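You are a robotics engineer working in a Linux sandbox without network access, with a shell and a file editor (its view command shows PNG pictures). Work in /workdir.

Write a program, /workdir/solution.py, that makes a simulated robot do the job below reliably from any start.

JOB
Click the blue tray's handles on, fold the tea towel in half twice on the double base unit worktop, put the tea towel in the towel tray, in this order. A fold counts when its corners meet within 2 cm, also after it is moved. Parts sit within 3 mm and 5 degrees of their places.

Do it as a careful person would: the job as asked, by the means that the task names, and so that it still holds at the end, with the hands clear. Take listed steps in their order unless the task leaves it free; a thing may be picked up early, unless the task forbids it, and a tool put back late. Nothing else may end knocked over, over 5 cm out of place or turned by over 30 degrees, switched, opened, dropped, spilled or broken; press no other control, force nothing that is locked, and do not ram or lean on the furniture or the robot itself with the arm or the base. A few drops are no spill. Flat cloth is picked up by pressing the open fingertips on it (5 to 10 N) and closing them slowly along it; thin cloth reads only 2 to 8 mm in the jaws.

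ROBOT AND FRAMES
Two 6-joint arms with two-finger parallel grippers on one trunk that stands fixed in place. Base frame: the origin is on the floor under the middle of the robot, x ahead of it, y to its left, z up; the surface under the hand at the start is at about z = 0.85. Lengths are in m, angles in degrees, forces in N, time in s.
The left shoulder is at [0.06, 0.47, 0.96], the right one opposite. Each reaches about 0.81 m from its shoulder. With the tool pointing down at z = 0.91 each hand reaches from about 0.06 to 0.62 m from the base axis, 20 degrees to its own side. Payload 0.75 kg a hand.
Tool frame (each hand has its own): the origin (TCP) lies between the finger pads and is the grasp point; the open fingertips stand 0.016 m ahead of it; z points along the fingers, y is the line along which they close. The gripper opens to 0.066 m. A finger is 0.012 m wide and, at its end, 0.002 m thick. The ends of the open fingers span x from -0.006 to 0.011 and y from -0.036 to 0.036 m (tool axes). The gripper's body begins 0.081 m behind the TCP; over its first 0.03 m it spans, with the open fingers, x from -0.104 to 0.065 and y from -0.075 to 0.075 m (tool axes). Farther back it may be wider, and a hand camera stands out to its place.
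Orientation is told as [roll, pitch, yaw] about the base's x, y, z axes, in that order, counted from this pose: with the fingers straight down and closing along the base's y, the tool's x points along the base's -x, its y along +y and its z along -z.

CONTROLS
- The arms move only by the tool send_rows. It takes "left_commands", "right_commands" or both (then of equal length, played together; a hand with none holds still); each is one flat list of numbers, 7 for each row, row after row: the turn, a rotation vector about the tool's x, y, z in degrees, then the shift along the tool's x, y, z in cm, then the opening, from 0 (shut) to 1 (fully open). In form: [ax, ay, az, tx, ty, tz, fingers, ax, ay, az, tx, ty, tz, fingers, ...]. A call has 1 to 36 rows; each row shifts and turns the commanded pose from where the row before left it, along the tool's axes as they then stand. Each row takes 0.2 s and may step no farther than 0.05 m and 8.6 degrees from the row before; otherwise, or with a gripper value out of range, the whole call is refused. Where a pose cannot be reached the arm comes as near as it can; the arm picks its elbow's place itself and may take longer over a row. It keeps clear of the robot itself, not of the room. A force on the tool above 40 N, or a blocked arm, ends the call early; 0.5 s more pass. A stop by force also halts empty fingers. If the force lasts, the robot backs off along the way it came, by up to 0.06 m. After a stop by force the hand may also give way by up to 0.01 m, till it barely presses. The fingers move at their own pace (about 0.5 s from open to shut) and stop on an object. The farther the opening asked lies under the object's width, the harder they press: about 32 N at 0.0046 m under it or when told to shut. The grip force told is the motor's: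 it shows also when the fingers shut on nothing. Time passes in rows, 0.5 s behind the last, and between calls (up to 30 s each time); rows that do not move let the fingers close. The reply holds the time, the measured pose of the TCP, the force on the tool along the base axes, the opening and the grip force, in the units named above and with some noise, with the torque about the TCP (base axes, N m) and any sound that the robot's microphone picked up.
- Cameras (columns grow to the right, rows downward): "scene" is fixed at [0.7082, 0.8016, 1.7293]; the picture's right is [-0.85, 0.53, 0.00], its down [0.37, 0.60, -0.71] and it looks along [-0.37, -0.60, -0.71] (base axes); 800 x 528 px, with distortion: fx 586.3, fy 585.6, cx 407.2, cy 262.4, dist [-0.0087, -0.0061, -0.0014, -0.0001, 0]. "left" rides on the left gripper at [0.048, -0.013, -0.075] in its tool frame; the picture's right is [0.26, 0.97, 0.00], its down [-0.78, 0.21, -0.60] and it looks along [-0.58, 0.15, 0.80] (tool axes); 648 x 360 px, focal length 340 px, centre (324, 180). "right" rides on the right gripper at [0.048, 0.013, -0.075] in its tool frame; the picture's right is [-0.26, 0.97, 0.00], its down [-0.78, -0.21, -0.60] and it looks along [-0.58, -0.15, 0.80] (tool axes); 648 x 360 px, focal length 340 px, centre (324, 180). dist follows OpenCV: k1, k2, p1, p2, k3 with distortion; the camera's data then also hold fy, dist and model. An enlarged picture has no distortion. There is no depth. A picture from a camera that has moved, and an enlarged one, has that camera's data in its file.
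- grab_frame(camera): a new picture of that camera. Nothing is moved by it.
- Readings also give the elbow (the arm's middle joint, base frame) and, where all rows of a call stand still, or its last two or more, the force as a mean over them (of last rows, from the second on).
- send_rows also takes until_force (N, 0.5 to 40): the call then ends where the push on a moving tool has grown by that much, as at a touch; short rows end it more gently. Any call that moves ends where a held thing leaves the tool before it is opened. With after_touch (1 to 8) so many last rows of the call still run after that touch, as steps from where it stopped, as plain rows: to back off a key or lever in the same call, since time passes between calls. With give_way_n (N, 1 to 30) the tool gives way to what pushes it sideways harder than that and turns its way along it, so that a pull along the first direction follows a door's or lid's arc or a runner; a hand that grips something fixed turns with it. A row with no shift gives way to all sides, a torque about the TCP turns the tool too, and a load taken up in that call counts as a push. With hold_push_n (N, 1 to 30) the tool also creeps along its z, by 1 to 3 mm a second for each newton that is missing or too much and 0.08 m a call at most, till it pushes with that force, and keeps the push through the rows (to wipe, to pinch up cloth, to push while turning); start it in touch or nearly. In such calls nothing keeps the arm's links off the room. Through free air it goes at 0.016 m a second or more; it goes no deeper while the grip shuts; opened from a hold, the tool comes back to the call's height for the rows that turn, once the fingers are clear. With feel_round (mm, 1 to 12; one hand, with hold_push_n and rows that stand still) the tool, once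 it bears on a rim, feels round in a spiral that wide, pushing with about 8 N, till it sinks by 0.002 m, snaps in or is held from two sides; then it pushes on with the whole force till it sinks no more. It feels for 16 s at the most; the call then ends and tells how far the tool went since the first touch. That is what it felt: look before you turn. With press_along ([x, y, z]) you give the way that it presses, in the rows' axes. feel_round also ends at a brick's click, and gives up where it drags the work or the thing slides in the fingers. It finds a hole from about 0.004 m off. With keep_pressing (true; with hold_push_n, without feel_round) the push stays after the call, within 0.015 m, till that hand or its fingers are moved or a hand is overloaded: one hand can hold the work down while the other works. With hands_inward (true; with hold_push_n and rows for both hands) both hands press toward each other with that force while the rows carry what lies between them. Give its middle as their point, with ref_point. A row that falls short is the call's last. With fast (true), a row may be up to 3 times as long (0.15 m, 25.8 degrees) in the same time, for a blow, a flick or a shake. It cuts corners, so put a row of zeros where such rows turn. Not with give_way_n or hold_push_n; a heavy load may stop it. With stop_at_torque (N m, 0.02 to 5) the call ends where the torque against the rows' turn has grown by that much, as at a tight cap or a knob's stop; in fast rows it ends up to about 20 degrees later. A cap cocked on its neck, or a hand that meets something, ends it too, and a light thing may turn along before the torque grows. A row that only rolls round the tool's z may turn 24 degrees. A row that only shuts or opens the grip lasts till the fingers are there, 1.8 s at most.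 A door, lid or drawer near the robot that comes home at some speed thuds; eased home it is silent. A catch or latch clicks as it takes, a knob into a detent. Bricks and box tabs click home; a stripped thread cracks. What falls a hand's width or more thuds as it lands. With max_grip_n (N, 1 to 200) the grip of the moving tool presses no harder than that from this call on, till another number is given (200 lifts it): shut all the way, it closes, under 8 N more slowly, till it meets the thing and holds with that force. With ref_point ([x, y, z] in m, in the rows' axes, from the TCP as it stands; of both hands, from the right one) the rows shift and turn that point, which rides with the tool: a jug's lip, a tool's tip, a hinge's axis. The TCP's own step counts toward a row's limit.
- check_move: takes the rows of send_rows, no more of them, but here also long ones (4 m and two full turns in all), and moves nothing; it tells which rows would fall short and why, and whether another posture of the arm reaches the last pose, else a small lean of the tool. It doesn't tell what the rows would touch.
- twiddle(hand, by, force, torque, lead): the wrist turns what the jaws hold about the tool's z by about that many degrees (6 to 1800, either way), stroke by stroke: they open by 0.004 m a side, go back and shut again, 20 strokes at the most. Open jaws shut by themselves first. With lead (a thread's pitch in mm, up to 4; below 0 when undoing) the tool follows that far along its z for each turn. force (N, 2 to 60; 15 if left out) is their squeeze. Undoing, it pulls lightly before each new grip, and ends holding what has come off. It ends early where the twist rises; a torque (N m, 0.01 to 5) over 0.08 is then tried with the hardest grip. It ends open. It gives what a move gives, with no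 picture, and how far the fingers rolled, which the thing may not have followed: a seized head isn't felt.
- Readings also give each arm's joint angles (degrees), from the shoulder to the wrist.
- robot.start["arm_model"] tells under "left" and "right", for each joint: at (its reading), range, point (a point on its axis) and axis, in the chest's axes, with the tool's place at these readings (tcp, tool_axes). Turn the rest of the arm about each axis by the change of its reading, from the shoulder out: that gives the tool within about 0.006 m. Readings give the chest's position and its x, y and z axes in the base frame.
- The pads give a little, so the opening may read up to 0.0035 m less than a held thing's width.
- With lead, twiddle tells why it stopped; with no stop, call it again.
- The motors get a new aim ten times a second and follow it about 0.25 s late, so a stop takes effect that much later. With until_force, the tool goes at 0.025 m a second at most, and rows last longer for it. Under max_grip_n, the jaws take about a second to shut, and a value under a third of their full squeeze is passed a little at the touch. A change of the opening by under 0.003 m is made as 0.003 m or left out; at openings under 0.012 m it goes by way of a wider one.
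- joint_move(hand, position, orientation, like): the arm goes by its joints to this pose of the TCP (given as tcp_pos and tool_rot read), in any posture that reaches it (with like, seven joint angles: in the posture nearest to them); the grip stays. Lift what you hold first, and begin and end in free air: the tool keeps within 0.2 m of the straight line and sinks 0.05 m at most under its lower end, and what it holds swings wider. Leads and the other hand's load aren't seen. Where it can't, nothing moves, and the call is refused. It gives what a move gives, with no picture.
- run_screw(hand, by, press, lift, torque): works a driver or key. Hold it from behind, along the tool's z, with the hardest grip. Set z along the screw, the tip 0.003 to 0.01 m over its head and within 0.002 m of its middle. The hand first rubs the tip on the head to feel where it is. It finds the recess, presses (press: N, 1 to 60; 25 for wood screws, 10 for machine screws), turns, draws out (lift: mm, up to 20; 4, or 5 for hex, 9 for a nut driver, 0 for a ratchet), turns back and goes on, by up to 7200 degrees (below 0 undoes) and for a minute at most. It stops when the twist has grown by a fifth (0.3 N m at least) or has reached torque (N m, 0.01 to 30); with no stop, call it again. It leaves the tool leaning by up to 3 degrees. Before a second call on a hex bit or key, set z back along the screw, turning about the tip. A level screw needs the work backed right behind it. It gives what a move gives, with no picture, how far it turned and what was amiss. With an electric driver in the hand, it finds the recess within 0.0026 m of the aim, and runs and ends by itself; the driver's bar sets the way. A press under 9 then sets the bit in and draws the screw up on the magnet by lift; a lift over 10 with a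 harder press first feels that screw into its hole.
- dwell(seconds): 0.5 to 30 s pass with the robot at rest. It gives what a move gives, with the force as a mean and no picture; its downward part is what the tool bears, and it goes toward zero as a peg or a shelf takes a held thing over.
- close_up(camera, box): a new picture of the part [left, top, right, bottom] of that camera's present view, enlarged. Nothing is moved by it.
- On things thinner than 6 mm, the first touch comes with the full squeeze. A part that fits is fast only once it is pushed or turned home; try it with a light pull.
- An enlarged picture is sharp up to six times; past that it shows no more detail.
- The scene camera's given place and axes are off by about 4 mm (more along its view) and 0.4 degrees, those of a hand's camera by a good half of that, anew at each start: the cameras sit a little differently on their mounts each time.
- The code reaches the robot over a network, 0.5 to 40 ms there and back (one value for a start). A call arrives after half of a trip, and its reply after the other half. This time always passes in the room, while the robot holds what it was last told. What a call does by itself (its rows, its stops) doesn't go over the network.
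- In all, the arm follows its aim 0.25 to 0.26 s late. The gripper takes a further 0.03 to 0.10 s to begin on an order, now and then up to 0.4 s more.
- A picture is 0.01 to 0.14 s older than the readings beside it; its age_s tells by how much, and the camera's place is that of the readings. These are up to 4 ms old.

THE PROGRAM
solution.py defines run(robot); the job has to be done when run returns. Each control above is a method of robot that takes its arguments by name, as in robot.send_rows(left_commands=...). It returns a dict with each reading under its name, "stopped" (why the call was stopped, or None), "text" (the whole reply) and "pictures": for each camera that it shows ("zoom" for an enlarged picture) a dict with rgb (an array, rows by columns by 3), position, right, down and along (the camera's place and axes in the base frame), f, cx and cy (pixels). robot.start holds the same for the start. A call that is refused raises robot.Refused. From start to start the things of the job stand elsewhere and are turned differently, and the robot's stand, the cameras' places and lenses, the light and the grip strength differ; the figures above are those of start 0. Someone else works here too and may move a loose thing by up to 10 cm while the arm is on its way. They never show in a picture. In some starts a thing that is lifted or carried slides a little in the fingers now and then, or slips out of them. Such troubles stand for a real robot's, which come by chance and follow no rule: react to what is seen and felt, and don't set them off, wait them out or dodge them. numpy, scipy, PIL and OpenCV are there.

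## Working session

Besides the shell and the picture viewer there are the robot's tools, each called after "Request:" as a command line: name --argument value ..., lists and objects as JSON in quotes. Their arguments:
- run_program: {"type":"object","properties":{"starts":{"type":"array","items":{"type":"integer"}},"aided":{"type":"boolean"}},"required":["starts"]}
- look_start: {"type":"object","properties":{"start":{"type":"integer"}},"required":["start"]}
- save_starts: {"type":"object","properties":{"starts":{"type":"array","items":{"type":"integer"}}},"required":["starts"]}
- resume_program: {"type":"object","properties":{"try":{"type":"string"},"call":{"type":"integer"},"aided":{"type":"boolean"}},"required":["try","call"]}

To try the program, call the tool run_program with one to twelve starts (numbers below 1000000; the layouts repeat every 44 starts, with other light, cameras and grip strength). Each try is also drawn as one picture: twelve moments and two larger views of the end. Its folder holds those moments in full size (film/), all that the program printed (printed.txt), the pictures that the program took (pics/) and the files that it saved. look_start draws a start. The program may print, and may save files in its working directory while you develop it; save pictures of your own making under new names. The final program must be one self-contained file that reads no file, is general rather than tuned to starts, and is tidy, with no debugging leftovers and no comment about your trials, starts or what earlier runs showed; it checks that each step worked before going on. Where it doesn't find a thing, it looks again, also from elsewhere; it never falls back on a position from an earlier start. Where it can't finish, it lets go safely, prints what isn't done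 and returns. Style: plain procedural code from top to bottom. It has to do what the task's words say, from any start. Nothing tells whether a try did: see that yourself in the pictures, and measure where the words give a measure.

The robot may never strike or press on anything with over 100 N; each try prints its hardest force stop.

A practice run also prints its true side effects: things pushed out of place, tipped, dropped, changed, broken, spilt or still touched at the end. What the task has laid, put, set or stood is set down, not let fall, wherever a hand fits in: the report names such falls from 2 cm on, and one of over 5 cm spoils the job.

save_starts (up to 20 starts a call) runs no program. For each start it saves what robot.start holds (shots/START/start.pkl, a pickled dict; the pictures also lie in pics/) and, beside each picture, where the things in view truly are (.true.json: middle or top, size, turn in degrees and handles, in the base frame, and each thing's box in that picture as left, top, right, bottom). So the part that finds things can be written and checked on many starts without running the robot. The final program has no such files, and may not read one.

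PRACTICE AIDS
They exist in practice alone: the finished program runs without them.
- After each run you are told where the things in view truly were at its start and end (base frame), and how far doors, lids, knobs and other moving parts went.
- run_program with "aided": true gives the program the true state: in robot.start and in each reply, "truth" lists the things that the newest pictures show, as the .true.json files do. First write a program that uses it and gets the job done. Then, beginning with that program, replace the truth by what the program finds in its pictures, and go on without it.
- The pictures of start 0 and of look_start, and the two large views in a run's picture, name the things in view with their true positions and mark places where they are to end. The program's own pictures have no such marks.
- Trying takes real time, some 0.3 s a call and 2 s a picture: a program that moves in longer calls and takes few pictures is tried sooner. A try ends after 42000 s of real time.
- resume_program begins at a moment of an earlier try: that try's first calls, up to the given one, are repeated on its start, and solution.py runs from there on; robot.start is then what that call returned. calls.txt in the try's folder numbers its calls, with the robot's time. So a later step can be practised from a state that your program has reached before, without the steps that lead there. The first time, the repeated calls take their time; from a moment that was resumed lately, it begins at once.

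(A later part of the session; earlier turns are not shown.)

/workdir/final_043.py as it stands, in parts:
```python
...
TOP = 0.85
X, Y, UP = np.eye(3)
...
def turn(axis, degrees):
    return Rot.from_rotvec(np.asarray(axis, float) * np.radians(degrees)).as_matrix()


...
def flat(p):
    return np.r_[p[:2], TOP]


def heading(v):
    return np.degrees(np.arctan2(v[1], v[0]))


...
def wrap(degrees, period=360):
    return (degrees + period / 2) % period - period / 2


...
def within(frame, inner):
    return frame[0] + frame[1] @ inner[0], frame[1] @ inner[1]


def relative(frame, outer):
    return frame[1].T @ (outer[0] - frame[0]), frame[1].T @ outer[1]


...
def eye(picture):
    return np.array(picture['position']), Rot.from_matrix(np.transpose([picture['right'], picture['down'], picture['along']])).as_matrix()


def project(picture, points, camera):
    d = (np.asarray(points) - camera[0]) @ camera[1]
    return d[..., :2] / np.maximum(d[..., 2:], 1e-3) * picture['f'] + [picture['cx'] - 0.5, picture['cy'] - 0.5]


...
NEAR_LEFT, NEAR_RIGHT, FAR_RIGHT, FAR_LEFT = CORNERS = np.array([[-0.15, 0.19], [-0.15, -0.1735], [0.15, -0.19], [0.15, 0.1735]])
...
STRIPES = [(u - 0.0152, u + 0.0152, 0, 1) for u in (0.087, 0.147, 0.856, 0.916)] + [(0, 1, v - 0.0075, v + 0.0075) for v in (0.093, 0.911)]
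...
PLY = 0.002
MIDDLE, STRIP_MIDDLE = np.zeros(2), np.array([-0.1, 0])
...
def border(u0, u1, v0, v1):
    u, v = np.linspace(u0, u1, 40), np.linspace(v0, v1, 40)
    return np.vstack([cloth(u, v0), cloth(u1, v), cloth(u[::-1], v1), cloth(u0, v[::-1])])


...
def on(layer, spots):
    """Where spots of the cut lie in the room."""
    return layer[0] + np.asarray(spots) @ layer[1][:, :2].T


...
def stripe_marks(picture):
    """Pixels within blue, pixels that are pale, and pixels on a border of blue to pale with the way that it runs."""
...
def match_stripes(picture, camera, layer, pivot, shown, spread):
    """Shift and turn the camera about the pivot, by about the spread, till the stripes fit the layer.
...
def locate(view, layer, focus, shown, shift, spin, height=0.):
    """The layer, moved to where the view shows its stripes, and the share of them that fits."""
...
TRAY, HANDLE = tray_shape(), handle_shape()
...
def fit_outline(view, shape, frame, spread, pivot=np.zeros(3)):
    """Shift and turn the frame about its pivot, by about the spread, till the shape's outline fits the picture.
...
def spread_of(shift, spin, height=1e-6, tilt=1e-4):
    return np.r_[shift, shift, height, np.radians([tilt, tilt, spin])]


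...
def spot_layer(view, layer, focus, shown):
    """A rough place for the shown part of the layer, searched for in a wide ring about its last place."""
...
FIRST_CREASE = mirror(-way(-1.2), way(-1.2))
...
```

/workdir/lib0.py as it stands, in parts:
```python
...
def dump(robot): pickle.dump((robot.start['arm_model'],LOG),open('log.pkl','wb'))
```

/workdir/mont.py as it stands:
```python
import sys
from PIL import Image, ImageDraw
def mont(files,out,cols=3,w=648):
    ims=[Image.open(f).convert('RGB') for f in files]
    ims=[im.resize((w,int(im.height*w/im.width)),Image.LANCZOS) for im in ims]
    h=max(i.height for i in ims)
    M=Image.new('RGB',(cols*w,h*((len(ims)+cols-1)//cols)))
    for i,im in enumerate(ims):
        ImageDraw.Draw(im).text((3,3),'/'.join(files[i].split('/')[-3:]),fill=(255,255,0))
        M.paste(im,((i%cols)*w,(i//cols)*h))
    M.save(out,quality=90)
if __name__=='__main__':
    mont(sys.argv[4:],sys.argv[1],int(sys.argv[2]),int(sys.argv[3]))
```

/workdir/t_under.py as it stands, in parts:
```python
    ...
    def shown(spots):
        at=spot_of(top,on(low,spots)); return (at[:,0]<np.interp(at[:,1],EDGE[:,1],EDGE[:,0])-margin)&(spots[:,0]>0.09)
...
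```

```bash
cd /workdir; cat > t_share.py <<'E'
import sys,json,glob,numpy as np,cv2
import final_043 as S
from final_043 import *
def load(f):
    j=json.load(open(f[:-4]+'.json')); j['rgb']=cv2.imread(f)[...,::-1].copy(); return j,eye(j)
def draw(view,layer,shown,name):
    pic,camera=view;im=cv2.resize(np.array(pic['rgb'][...,::-1]),None,fx=2,fy=2,interpolation=cv2.INTER_CUBIC)
    for u in stripe_marks(pic)[2]: cv2.circle(im,(int(round(2*u[0]+.5)),int(round(2*u[1]+.5))),0,(0,255,0),-1)
    for st in STRIPES+[(0,1,0,1)]:
        b=border(*st)
        for u,k in zip(project(pic,on(layer,b),camera),shown(b)):
            if k: cv2.circle(im,(int(round(2*u[0]+.5)),int(round(2*u[1]+.5))),1,(0,0,255),-1)
    cv2.imwrite(name,im)
D='runs/043_start3000/pics/%s_zoom.png'
flatl=np.array([0.45,0.05,TOP+PLY]),np.eye(3)
g=spot_layer(load(D%'003'),flatl,MIDDLE,everywhere)
for n in ('004','037'):
    l,s=locate(load(D%n),g,MIDDLE,everywhere,0.01,5);print(n,s,l[0])
draw(load(D%'004'),l,everywhere,'v/a0.png')
top=within(l,FIRST_CREASE)
g=spot_layer(load(D%'146'),top,STRIP_MIDDLE,near_half);l,s=locate(load(D%'147'),g,STRIP_MIDDLE,near_half,0.01,5);print(s);draw(load(D%'147'),l,near_half,'v/a1.png')
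g=(np.array([0.45,0.05,l[0][2]]),turn(UP,-92)@l[1])
g=spot_layer(load(D%'165'),g,STRIP_MIDDLE,near_half)
for n in ('166','176','190'):
    l,s=locate(load(D%n),g,STRIP_MIDDLE,near_half,0.01,5);print(n,s)
draw(load(D%'190'),l,near_half,'v/a2.png')
E
python t_share.py; python mont.py v/m.png 2 950 v/a0.png v/a1.png v/a2.png
```

```text
004 0.7058823529411765 [0.42649607 0.12378438 0.852     ]
037 0.6631736526946108 [0.4273042  0.12399664 0.852     ]
0.6096822995461422
166 0.6630434782608695
176 0.6265243902439024
190 0.6234756097560976
```

View /workdir/v/m.png

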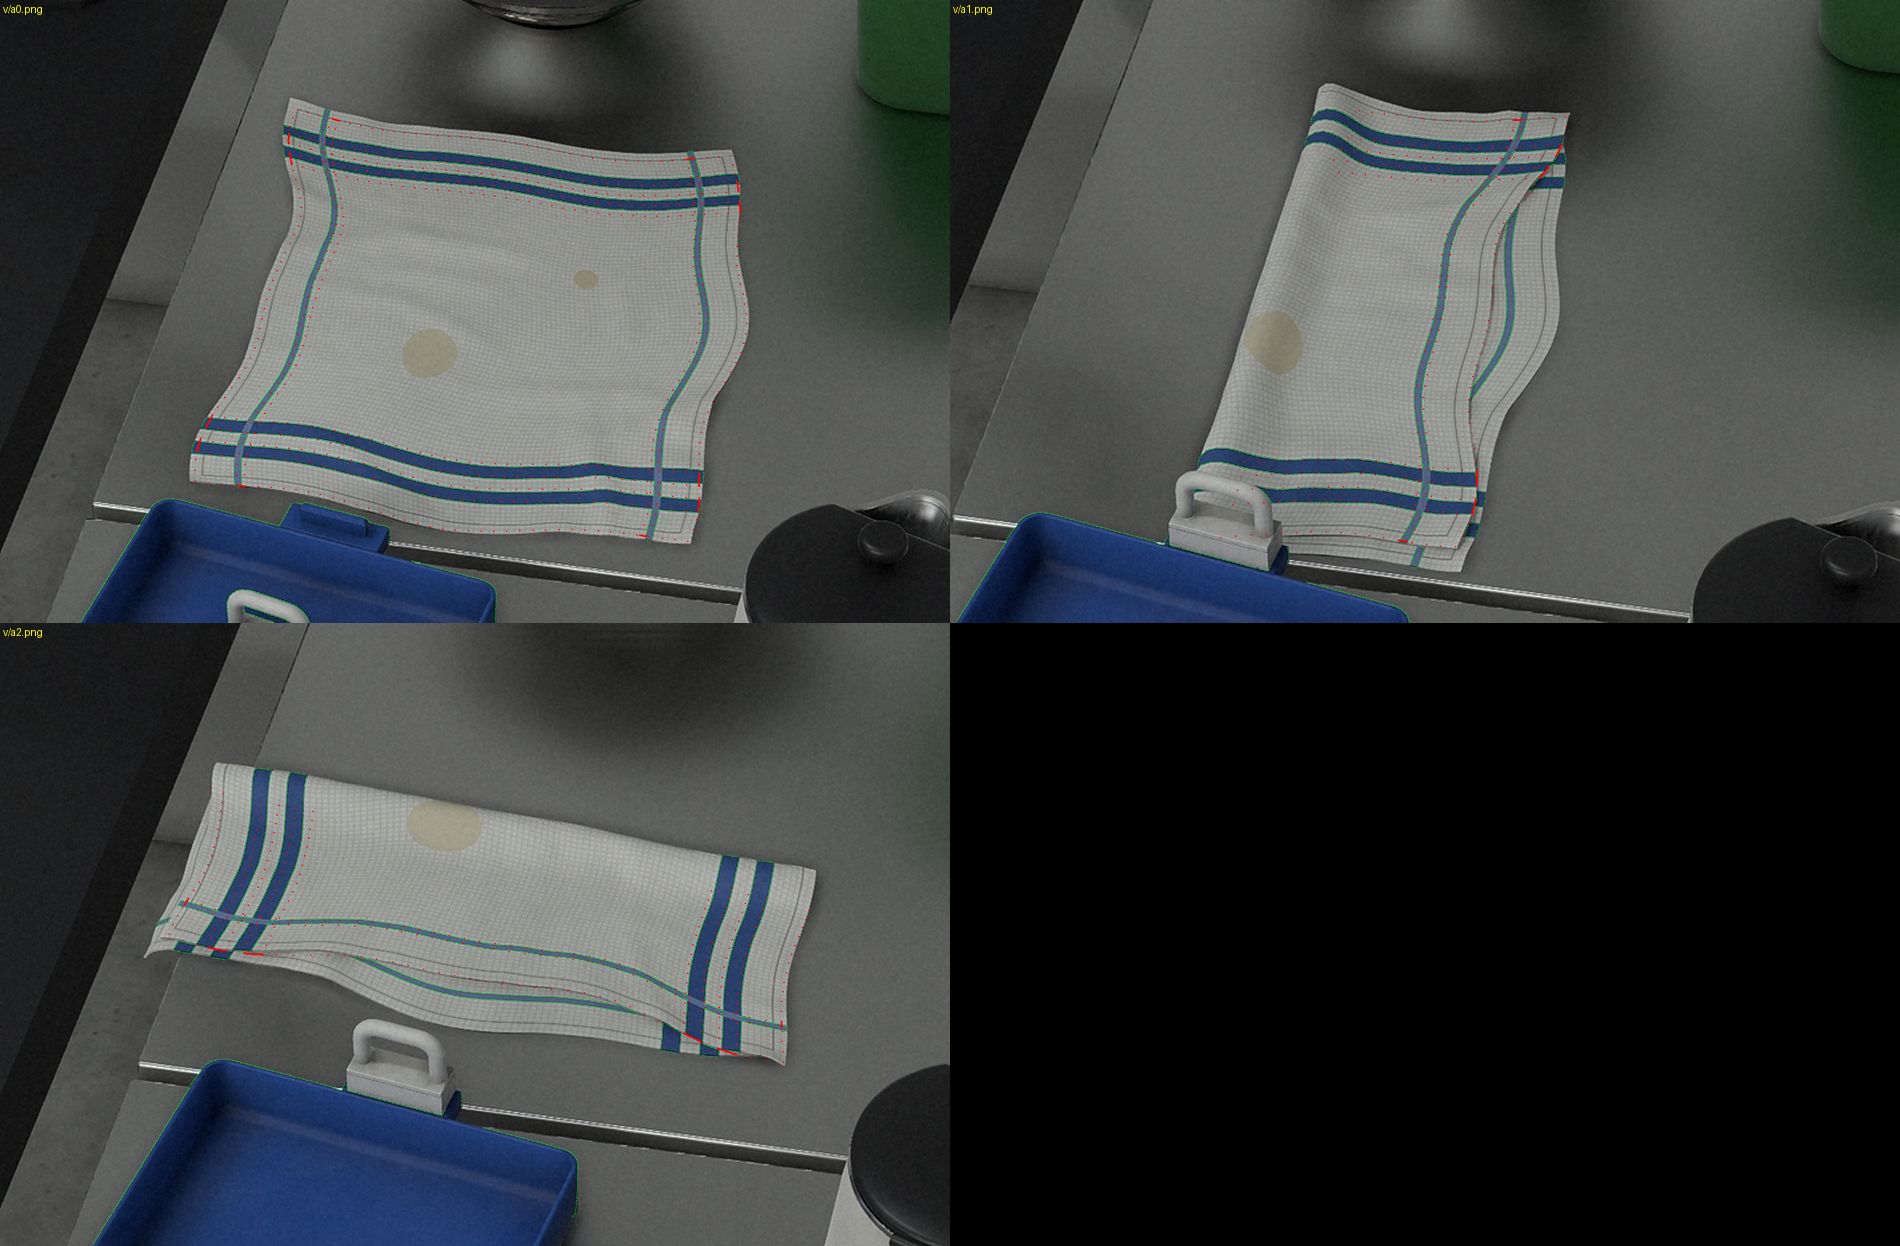

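```bash
cd /workdir; cat > t_scene.py <<'E'
import sys,json,glob,pickle,numpy as np,cv2
from multiprocessing import Pool
from final_043 import *
np.set_printoptions(linewidth=220,suppress=True,precision=1)
def true_layer(c):
    m = c[:, :2].mean(0); H = CORNERS.T @ (c[:, :2] - m)
    return np.r_[m, TOP + PLY], turn(UP, np.degrees(np.arctan2(H[0, 1] - H[1, 0], H[0, 0] + H[1, 1])))
def T(k,name='tea towel'): return [t for t in k['truth'] if t['name']==name][0]
def through(a,b,p,q,z,flip):
    "layer with spots a,b at p,q"
    M=np.diag([1.,-1,1]) if flip else np.eye(3)
    R=turn(UP,heading(q-p)-heading(M[:2,:2]@(b-a)))@M
    return np.r_[p[:2]-R[:2,:2]@a,z],R
VAR={'none':None,'z':[.004,.004,.015,1e-5,1e-5,.02],'t.2':[.004,.004,.015,.003,.003,.02],'t.4':[.004,.004,.015,.007,.007,.02]}
def one(d):
    m,K=pickle.load(open(d+'/kept.pkl','rb'))
    def view(i,fix):
        k=K[i];p=dict(k['pic'],rgb=cv2.imread(glob.glob(d+'/k%03d_*'%i)[0])[...,::-1].copy());return p,within(eye(p),fix)
    I=(np.zeros(3),np.eye(3))
    idx=lambda tag:[i for i,k in enumerate(K) if k['tag']==tag and k['cam']=='zoom']
    i0=[i for i in idx('start')][-1];c0=np.array(T(K[i0])['own_corners'])
    v=view(i0,I);towel,s=locate(v,spot_layer(v,true_layer(c0),MIDDLE,everywhere),MIDDLE,everywhere,0.01,5)
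    out={}
    for name,sp in VAR.items():
        fix,s1=I,s
        if sp:
            cam,s1=match_stripes(v[0],v[1],towel,towel[0],everywhere,np.array(sp));fix=relative(v[1],cam)
        off=(towel[0]-true_layer(c0)[0])*[1,1,0];yaw=wrap(heading(towel[1][:,0])-heading(true_layer(c0)[1][:,0]))
        W=lambda c:towel[0]*[1,1,0]+(c+off-towel[0]*[1,1,0])@turn(UP,yaw).T
        i=idx('far2')[-1];c=W(np.array(T(K[i])['own_corners']))
        it=idx('turned')[-1];ct=W(np.array(T(K[it])['own_corners']))
        top=through(NEAR_LEFT,NEAR_RIGHT,ct[0],ct[1],TOP+2*PLY,True)
        top,st=locate(view(it,fix),top,STRIP_MIDDLE,near_half,0.01,5)
        near,sn=locate(view(it,fix),top,np.array([-0.075,-0.17]),right_end,0.005,3)
        far,sf=locate(view(i,fix),(top[0]+(c[0]-ct[0])*[1,1,0],top[1]),NEAR_LEFT,left_end,0.015,5)
        j=idx('tray')[1];t=T(K[j],'towel tray');tr=(flat(W(np.array(t['centre']))),turn(UP,t['yaw']+yaw))
        tray,sy=fit_outline(view(j,fix),TRAY,tr,spread_of(0.006,3))
        i1=idx('drawn1')[-1];c1=W(np.array(T(K[i1])['own_corners']))
        dr,sd=locate(view(i1,fix),through(FAR_LEFT,FAR_RIGHT,c1[3],c1[2],TOP+PLY,False),MIDDLE,far_part,0.005,1)
        out[name]=np.r_[100*s1,100*st,100*sf,100*sy,1000*np.r_[(on(far,NEAR_LEFT)-c[0])[:2],(on(near,NEAR_RIGHT)-ct[1])[:2],(tray[0]-tr[0])[:2],(on(dr,FAR_LEFT)-c1[3])[:2],(on(dr,FAR_RIGHT)-c1[2])[:2]]]
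    return out
ds=sorted({d.split('_')[1]:d for a in sys.argv[1:] for d in sorted(glob.glob('runs/%s_*'%a))}.values())
with Pool(4) as p: R=p.map(one,ds)
pickle.dump((ds,R),open('/tmp/scene.pkl','wb'))
print('shares flat strip far tray | far xy | near xy | tray xy | FL FR')
for d,r in zip(ds,R): print(d[5:],r['none'][:10],r['t.4'][:10])
for n in VAR:
    M=np.array([r[n] for r in R]);print(n,'mean',M.mean(0),'\n     sd',M.std(0),'far-near',(M[:,4:6]-M[:,6:8]).std(0),'min share',M[:,:4].min(0))
E
nproc; time OMP_NUM_THREADS=1 python t_scene.py 040 042 044
```

```text
2
shares flat strip far tray | far xy | near xy | tray xy | FL FR
040_start2024 [99.2 80.5 89.4 93.6  0.1 -1.3  3.2  0.2  1.7  3.5] [99.2 79.8 89.  99.4 -0.1 -1.9  2.7 -0.1  0.8  1.1]
040_start2033 [ 99.4  77.7  91.5 100.    0.   -3.   -0.   -2.7  -2.3  -5.4] [ 99.5  79.   91.5 100.    0.5  -1.7   0.9  -1.9  -0.7  -0.4]
040_start2036 [97.8 77.6 86.4 69.2  0.  -3.  -0.1 -1.7 -3.3 -6.5] [97.8 78.2 86.  68.6  0.4 -1.4  1.2 -0.5 -1.1 -0. ]
040_start2042 [100.   84.9  94.   91.8   0.1  -2.7   1.   -0.    0.1   0.9] [100.   84.9  93.2  91.8   0.1  -2.5   1.1  -0.    0.2   1.2]
040_start2045 [99.8 78.1 83.7 86.4  0.8 -1.3  0.8 -0.8  1.9  1.3] [100.   78.1  82.4  84.9   1.   -1.4   0.5  -0.7   2.3   0.3]
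040_start2048 [ 93.2  77.9  82.1 100.    1.3  -1.5   1.1  -1.6   2.    0.8] [ 94.5  77.6  82.8 100.    2.1  -1.    1.1  -1.7   2.4   0.1]
040_start2054 [100.   80.9  88.5  98.3  -0.1  -1.7   1.1  -0.5   0.6   1.4] [100.   80.7  88.5  98.3  -0.   -1.8   1.6  -1.1   0.5   0.9]
040_start2057 [96.5 79.8 90.7 87.7  0.4 -2.3 -0.7 -0.3  0.2 -2.3] [96.5 80.4 89.9 87.6  0.6 -2.2 -0.1 -0.1 -0.7 -0.3]
042_start2025 [99.7 82.  88.8 83.6 -0.2 -2.6  1.4 -1.8  1.6 -0.9] [99.8 82.  88.8 84.6  0.  -2.8  1.2 -1.6  1.6 -0.9]
042_start2027 [ 99.9  83.2  96.1 100.    0.6  -3.6   1.   -1.6  -0.1  -3.9] [ 99.9  83.1  96.1 100.    0.8  -3.3   1.4  -1.3   0.7  -1.7]
042_start2030 [96.7 75.2 80.6 90.9  0.6 -2.   0.2 -0.3  1.  -0.2] [96.5 76.4 80.6 89.9  0.6 -1.9  0.3 -0.3  1.  -0.2]
042_start2031 [97.3 79.  88.6 85.5  2.  -2.5 -0.8 -0.8  1.5 -2. ] [97.2 80.2 88.1 85.5  1.6 -2.6 -0.6 -0.5  0.8 -0.9]
042_start2039 [98.6 82.1 92.9 99.4  0.9 -1.8  1.2 -1.9 -1.  -1.6] [98.6 81.1 92.9 99.4  1.1 -1.6  1.5 -1.6 -0.4 -0.4]
042_start2047 [100.   79.4  84.9  65.2   1.1  -2.3   0.9  -0.7   0.1  -0.7] [100.   80.1  85.5  65.2   1.6  -1.9   0.9  -0.6   0.1  -0.6]
042_start2051 [98.2 77.8 85.1 86.   0.7 -4.7  0.5 -2.2 -0.8 -9.5] [99.9 78.5 85.4 86.   1.  -2.9  1.8 -1.3  1.2 -0.9]
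042_start2059 [99.  77.4 91.1 89.6 -0.6 -1.5  1.2  0.7 -1.3  0.4] [99.1 80.6 91.2 91.7 -0.2 -1.5  0.5  0.4 -1.3  0. ]
042_start2063 [93.1 78.9 82.9 98.   0.5 -3.1  0.4 -1.  -0.1 -2.2] [93.2 79.3 82.7 97.5  0.9 -2.7  1.  -1.  -0.5 -1.1]
042_start2065 [99.7 82.4 91.  87.1  0.8 -1.1 -0.1 -0.2  0.7 -0.4] [99.7 82.  91.1 87.1  1.1 -0.9 -0.2 -0.3  0.8 -0.5]
044_start2038 [97.6 81.8 93.4 67.8 -0.4 -1.5  2.6 -0.   0.9  5. ] [97.7 81.6 93.4 81.4 -0.3 -2.1  2.  -0.4  0.4  1.7]
044_start2040 [99.5 77.4 81.  98.   0.2 -2.1 -0.5 -0.4 -1.1 -1.7] [99.5 77.8 81.2 97.5  0.4 -1.7 -0.7  0.4 -0.9 -0.6]
044_start2078 [ 96.7  78.1  87.9 100.    0.1  -2.5   3.5  -0.7   1.2   0.4] [ 96.7  78.2  88.1 100.    0.1  -2.5   3.2  -0.5   1.1   0.3]
044_start2082 [93.8 79.2 83.9 94.6  1.6 -2.5 -0.2 -2.   1.4 -2.4] [93.5 79.4 84.8 91.7  1.5 -2.1  0.5 -2.1  1.  -1.1]
044_start2084 [99.8 80.4 89.  93.6  1.7 -3.1 -0.4 -2.1 -0.5 -5.3] [99.8 80.7 89.  92.6  2.  -2.3 -0.2 -1.4 -1.3 -3.7]
044_start3002 [ 84.8  80.3  91.   95.9  -0.7  -6.8  -3.   -2.4  -1.5 -17.4] [ 99.4  82.2  90.6 100.   -0.5  -2.6  -0.5  -0.3  -1.2  -2.8]
044_start3006 [92.4 78.6 83.  88.4  0.3 -1.8 -0.1 -1.8 -1.  -0.4] [92.7 77.  82.9 87.4 -0.  -1.9 -0.  -1.4 -1.7 -0.1]
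044_start3008 [99.8 79.4 81.9 92.5  0.7 -2.2  1.  -1.3 -0.  -0.4] [99.8 79.3 81.9 93.   0.6 -2.3  1.  -1.4  0.  -0.3]
none mean [97.4 79.6 87.7 90.1  0.5 -2.5  0.6 -1.1  0.1 -1.9  0.  -0.5  0.3  0.9] 
     sd [3.4 2.1 4.3 9.7 0.7 1.2 1.3 0.9 1.3 4.3 0.3 0.6 0.4 0.8] far-near [1.5 1. ] min share [84.8 75.2 80.6 65.2]
z mean [98.  79.8 87.6 90.8  0.6 -2.3  0.9 -1.   0.3 -1.4  0.  -0.5  0.4  0.9] 
     sd [2.2 1.9 4.3 9.2 0.6 0.7 0.9 0.8 1.1 2.8 0.4 0.7 0.5 0.8] far-near [1.2 0.9] min share [92.7 76.4 80.4 65.2]
t.2 mean [98.1 79.8 87.7 90.9  0.6 -2.1  0.9 -1.   0.3 -0.9  0.2 -0.6  0.2  0.8] 
     sd [2.3 2.  4.5 9.  0.7 0.6 0.9 0.8 1.1 2.  0.3 0.5 0.4 0.8] far-near [1.2 0.9] min share [92.7 76.2 78.6 65.2]
t.4 mean [98.1 79.9 87.6 90.8  0.6 -2.1  0.9 -0.8  0.2 -0.4  0.  -0.5  0.4  0.8] 
     sd [2.3 2.  4.2 9.  0.7 0.6 0.9 0.7 1.1 1.1 0.4 0.4 0.4 0.7] far-near [1.3 0.8] min share [92.7 76.4 80.6 65.2]
real	1m8.000s
user	2m4.634s
sys	0m1.900s
```

```bash
cd /workdir && ls && cat mk.sh mkfinal.sh && wc -l src/* && cat src/a_arm.py
```

```text
__pycache__
cal1.py
cal2.py
cal3.pkl
cal3.py
cal4.py
cal5.py
clr.py
dec.py
dev.py
dry.py
dry2.py
endv.py
ex.sh
exp.py
exp016.py
exp2.py
exph.py
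f-01_start.jpg
final_043.py
fing.py
fr.py
fr2.py
fr3.py
head.py
ik.py
kp.py
lay.py
lg.sh
lib0.py
lib1.py
lib2.py
mk.sh
mkfinal.sh
mkres.sh
mont.py
opt2.py
ov1.py
pics
pj.py
pk.py
pp.txt
rect.py
reg.py
reg2.py
reg3.py
reg4.py
reg5.py
reg6.py
res2.py
res3.py
res4.py
res5.py
res6.py
res7.py
runs
see2.py
shots
sing.py
solution.py
sp.py
src
src_021
src_022
src_024
src_025
src_028
src_031
src_038
src_039
src_040
src_042
src_043
st1.py
st2.py
st3.py
st4.py
st5.py
st6.py
st7.py
start0
stiff.py
summ.py
t_cal.py
t_e2.py
t_e3.py
t_edge.py
t_find.py
t_find2.py
t_h.py
t_h2.py
t_hov.py
t_l2.py
t_land.py
t_park.py
t_rep.py
t_scene.py
t_share.py
t_tab.py
t_tray.py
t_tray2.py
t_tray3.py
t_tray4.py
t_under.py
tab.py
tmpl.py
tmpl2.py
tmpl3.py
v
vis.py
#!/bin/bash
cd /workdir; cat src/a_arm.py src/b_see.py src/bb_find.py src/c_fold.py $(ls src/[d-x]_*.py 2>/dev/null) src/z_dev.py ${1:-src/y_run.py} > solution.py
#!/bin/bash
cd /workdir; cat src/a_arm.py src/b_see.py src/bb_find.py src/c_fold.py src/d_cloth.py src/y_run.py | grep -v '#DEV' > ${1:-solution.py}
  266 src/a_arm.py
  227 src/b_see.py
  257 src/bb_find.py
  257 src/c_fold.py
  381 src/d_cloth.py
   69 src/y_run.py
   56 src/z_dev.py
 1513 total
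import re

import cv2
import numpy as np
from scipy.interpolate import CubicSpline
from scipy.ndimage import map_coordinates
from scipy.optimize import least_squares
from scipy.spatial.transform import Rotation as Rot

HANDS = ('left', 'right')
SIDE = {'left': 1, 'right': -1}
TOP = 0.85
X, Y, UP = np.eye(3)
DOWN = np.diag([-1., 1., -1.])
TIP = np.array([0.004, 0., 0.0155])
FINGER_EDGE = 0.0085
JAW = 0.066
SHOULDER = {'left': np.array([0.06, 0.47, 0.96]), 'right': np.array([0.06, -0.47, 0.96])}
REACH = 0.575
MOVING = [0, 1, 3, 4, 5, 6]
STIFF = np.array([200., 330., 250., 60., 80., 20.])
FRICTION = np.radians([0.18, 0.42, 0.38, 0.18, 0.22, 0.28])
# How far the joints' zeros, the arm's foot and the tool may be from what the readings assume.
DOUBT = np.r_[np.radians([1, 0.8, 0.8, 2.2, 1.5, 2]), 0.012, 0.012, 0.003, 0.001, 0.001, 0.004, 0.005, 0.005, 0.005]

state, aim, wanted, opening, drag, droop, flaws, mount = {}, {}, {}, {}, {}, {}, {}, {}
heard = []


# ---------------------------------------------------------------- geometry

def turn(axis, degrees):
    return Rot.from_rotvec(np.asarray(axis, float) * np.radians(degrees)).as_matrix()


def angle(A, B):
    return np.degrees(Rot.from_matrix(A.T @ B).magnitude())


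def unit(v):
    v = v * [1, 1, 0]
    return v / np.linalg.norm(v)


def flat(p):
    return np.r_[p[:2], TOP]


def heading(v):
    return np.degrees(np.arctan2(v[1], v[0]))


def way(degrees):
    return turn(UP, degrees)[:, 0]


def wrap(degrees, period=360):
    return (degrees + period / 2) % period - period / 2


def lean(yaw, tilt):
    """Tool axes with level jaws, the fingers tilted from straight down toward the heading yaw."""
    return turn(UP, yaw) @ turn(Y, -tilt) @ DOWN


def twist(start, end):
    return np.r_[end[0] - start[0], Rot.from_matrix(end[1] @ start[1].T).as_rotvec()]


def twisted(start, by):
    return start[0] + by[:3], Rot.from_rotvec(by[3:]).as_matrix() @ start[1]


def within(frame, inner):
    return frame[0] + frame[1] @ inner[0], frame[1] @ inner[1]


def relative(frame, outer):
    return frame[1].T @ (outer[0] - frame[0]), frame[1].T @ outer[1]


def inverse(frame):
    return relative(frame, (np.zeros(3), np.eye(3)))


def at_tip(point, R):
    return np.asarray(point, float) - R @ TIP, R


# ---------------------------------------------------------------- arms

def begin(robot):
    state.update(robot.start)
    for hand in HANDS:
        drag[hand], droop[hand], flaws[hand] = np.zeros(6), np.zeros(6), np.zeros(len(DOUBT))
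        aim[hand] = wanted[hand] = reading(hand)
        opening[hand] = min(1., width(hand) / JAW + 0.01)
        mount[hand] = relative(reading(hand), eye(state['pictures'][hand]))


def width(hand):
    return state[hand + '_grip_width']


def joints(hand):
    return np.array(state[hand + '_joint angles'], float)


def reading(hand):
    return np.array(state[hand + '_tcp_pos']), Rot.from_euler('xyz', state[hand + '_tool_rot'], degrees=True).as_matrix() @ DOWN


def forward(hand, q):
    """The tool's pose as it would be read at these joint angles, and the Jacobian."""
    model = state['arm_model'][hand]
    R, t, axes = np.eye(3), np.zeros(3), []
    for a, p, q0, qi in zip(np.array(model['axis']), np.array(model['point']), model['at'], q):
        if a.any():
            a = a / np.linalg.norm(a)
            axes.append((R @ a, R @ p + t))
            Ri = turn(a, qi - q0)
            t, R = t + R @ (p - Ri @ p), R @ Ri
    P = R @ model['tcp'] + t
    J = np.array([np.r_[np.cross(a, P - p), a] for a, p in axes]).T
    return (P + state['chest position'], R @ np.array(model['tool_axes']).T), J


def effects(read, J):
    """How each of the arm's flaws shifts and turns the tool."""
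    return np.hstack([J, np.eye(6, 3), np.kron(np.eye(2), read[1])])


def pose(hand):
    """Where the tool truly is."""
    return twisted(reading(hand), effects(*forward(hand, joints(hand))) @ flaws[hand])


def tip(hand):
    p, R = pose(hand)
    return p + R @ TIP


def reaching(hand, point, R):
    """The pose with the fingertips at the point, leaning outward as far as the arm's length asks."""
    shoulder = SHOULDER[hand] + flaws[hand][6:9]
    axis = unit(np.cross(point - shoulder, UP))
    leaning = Rot.from_rotvec(np.outer(np.radians(np.arange(0, 60, 0.25)), axis)).as_matrix() @ R
    fits = np.linalg.norm(point - (0.216 + flaws[hand][11]) * leaning[:, :, 2] - shoulder, axis=1) < REACH
    return at_tip(point, leaning[fits.argmax() if fits.any() else -1])


def follow(hand, q, goal):
    """The joint angles near q that truly put the tool at the goal, with the pose read there and the Jacobian."""
    q, weight = q.copy(), np.array([1, 1, 1, 0.2, 0.2, 0.2])
    for _ in range(30):
        read, J = forward(hand, q)
        miss, A = twist(twisted(read, effects(read, J) @ flaws[hand]), goal) * weight, J * weight[:, None]
        if np.linalg.norm(miss) < 3e-5:
            break
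        step = np.linalg.solve(A.T @ A + 1e-4 * np.eye(6), A.T @ miss)
        q[MOVING] += np.degrees(step * min(1, 0.3 / np.abs(step).max()))
    return q, read, J


def pressed(hand, goal, force):
    """The goal that makes the soft arm press with this force."""
    J = forward(hand, joints(hand))[1]
    return twisted(goal, (J / STIFF) @ J[:3].T @ force)


def send(robot, aims, **options):
    """aims: for each hand one (place, axes, opening) a row. Gives the rows left behind one that fell short, else None."""
    count = max(len(path) for path in aims.values())
    for first in range(0, count, 36):
        rows = {}
        for hand, path in aims.items():
            rows[hand + '_commands'] = numbers = []
            for i in range(first, min(count, first + 36)):
                p, R, g = path[min(i, len(path) - 1)]
                shift, spin = relative(aim[hand], (p, R))
                numbers += [float(v) for v in np.r_[Rot.from_matrix(spin).as_rotvec(degrees=True), shift * 100, g]]
                aim[hand], opening[hand] = (p, R), g
        state.update(robot.send_rows(**rows, **options))
        heard.extend(re.findall(r'heard: (.*)', state['text']))
        if 'heard' in state['text']: log('   SOUND', extra())  #DEV
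        short = re.search(r'out of reach.*?row (\d+)', state['text'])
        if short or state['stopped']:
            log('   STOP', state['stopped'], '|', extra())  #DEV
            for hand in aims:
                aim[hand] = reading(hand)
            return count - first - int(short.group(1)) if short else 0
    return None


def rows_for(start, end, step, swing):
    return int(np.ceil(max(np.linalg.norm(end[0] - start[0]) / step, angle(start[1], end[1]) / swing, 1) - 1e-6))


def between(start, end, count):
    by = twist(start, end)
    return [(*twisted(start, by * s), start[2] + (end[2] - start[2]) * s) for s in np.arange(1, count + 1) / count]


def led(hand, path, start):
    """The aims that take the hand along the path, leading by the joints' friction and the arm's droop."""
    q, last, aims = follow(hand, joints(hand), start)[0], aim[hand], []
    for p, R, g in path:
        before = q
        q, read, J = follow(hand, q, (p, R))
        drag[hand] = np.clip(drag[hand] + (q - before)[MOVING] / 0.1, -1, 1)
        ahead = twisted(read, droop[hand] + J @ (FRICTION * drag[hand]))
        aims += between((*last, g), (*ahead, g), rows_for(last, ahead, 0.049, 8.5))
        last = ahead
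    return aims


def play(robot, paths, touching=False, **options):
    """Take the hands along their paths, going on past rows that fall short. Tells whether they got to the end."""
    for _ in range(5):
        left = send(robot, {hand: led(hand, path, wanted[hand] if touching else pose(hand)) for hand, path in paths.items()}, **options)
        for hand, path in paths.items():
            wanted[hand] = path[-1][:2] if left is None else pose(hand)
            if left is None and not touching:
                droop[hand] = twist(reading(hand), aim[hand]) - forward(hand, joints(hand))[1] @ (FRICTION * drag[hand])
        if not left:
            return left is None
        paths = {hand: path[-left:] for hand, path in paths.items()}
    return False


def move(robot, *legs, step=0.036, **options):
    """Each leg gives, by hand, (place, axes) or (place, axes, opening); the hands go together."""
    hands = [hand for hand in HANDS if any(hand in leg for leg in legs)]
    paths = {hand: [(*wanted[hand], opening[hand])] for hand in hands}
    for leg in legs:
        ends = {hand: (*leg[hand], paths[hand][-1][2])[:3] if hand in leg else paths[hand][-1] for hand in hands}
        count = max(rows_for(paths[hand][-1], ends[hand], step, 6.8) for hand in hands)
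        for hand in hands:
            paths[hand] += between(paths[hand][-1], ends[hand], count)
    return play(robot, {hand: path[1:] for hand, path in paths.items()}, **options)


def jaws(robot, hands, gap, rows=3, **options):
    send(robot, {hand: [(*aim[hand], gap / JAW)] * rows for hand in hands}, **options)


def shifted(hands, by):
    return {hand: reaching(hand, wanted[hand][0] + wanted[hand][1] @ TIP + by, wanted[hand][1]) for hand in hands}


def park(robot):
    """Raise both hands and draw them back out of the scene camera's view of the work."""
    high = {hand: reaching(hand, np.r_[tip(hand)[:2], max(tip(hand)[2], TOP + 0.17)], wanted[hand][1]) for hand in HANDS}
    move(robot, high, {'left': at_tip([0.2, 0.27, 1.08], lean(-50, 0)), 'right': at_tip([0.2, -0.65, 1.06], lean(-50, 0))})


def let_go(robot):
    """Set down on the worktop whatever the hands hold, and take them away."""
    for hand in HANDS:
        aim[hand], wanted[hand] = reading(hand), pose(hand)
    holding = [hand for hand in HANDS if opening[hand] < 0.1 and width(hand) > 0.0006]
    if holding:
        move(robot, shifted(holding, max(0, 0.34 - tip(holding[0])[0]) * (X + 0.3 * UP)))
        move(robot, shifted(holding, (TOP + 0.012 - tip(holding[0])[2]) * UP), until_force=8)
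        jaws(robot, holding, 0.03)
    park(robot)
```

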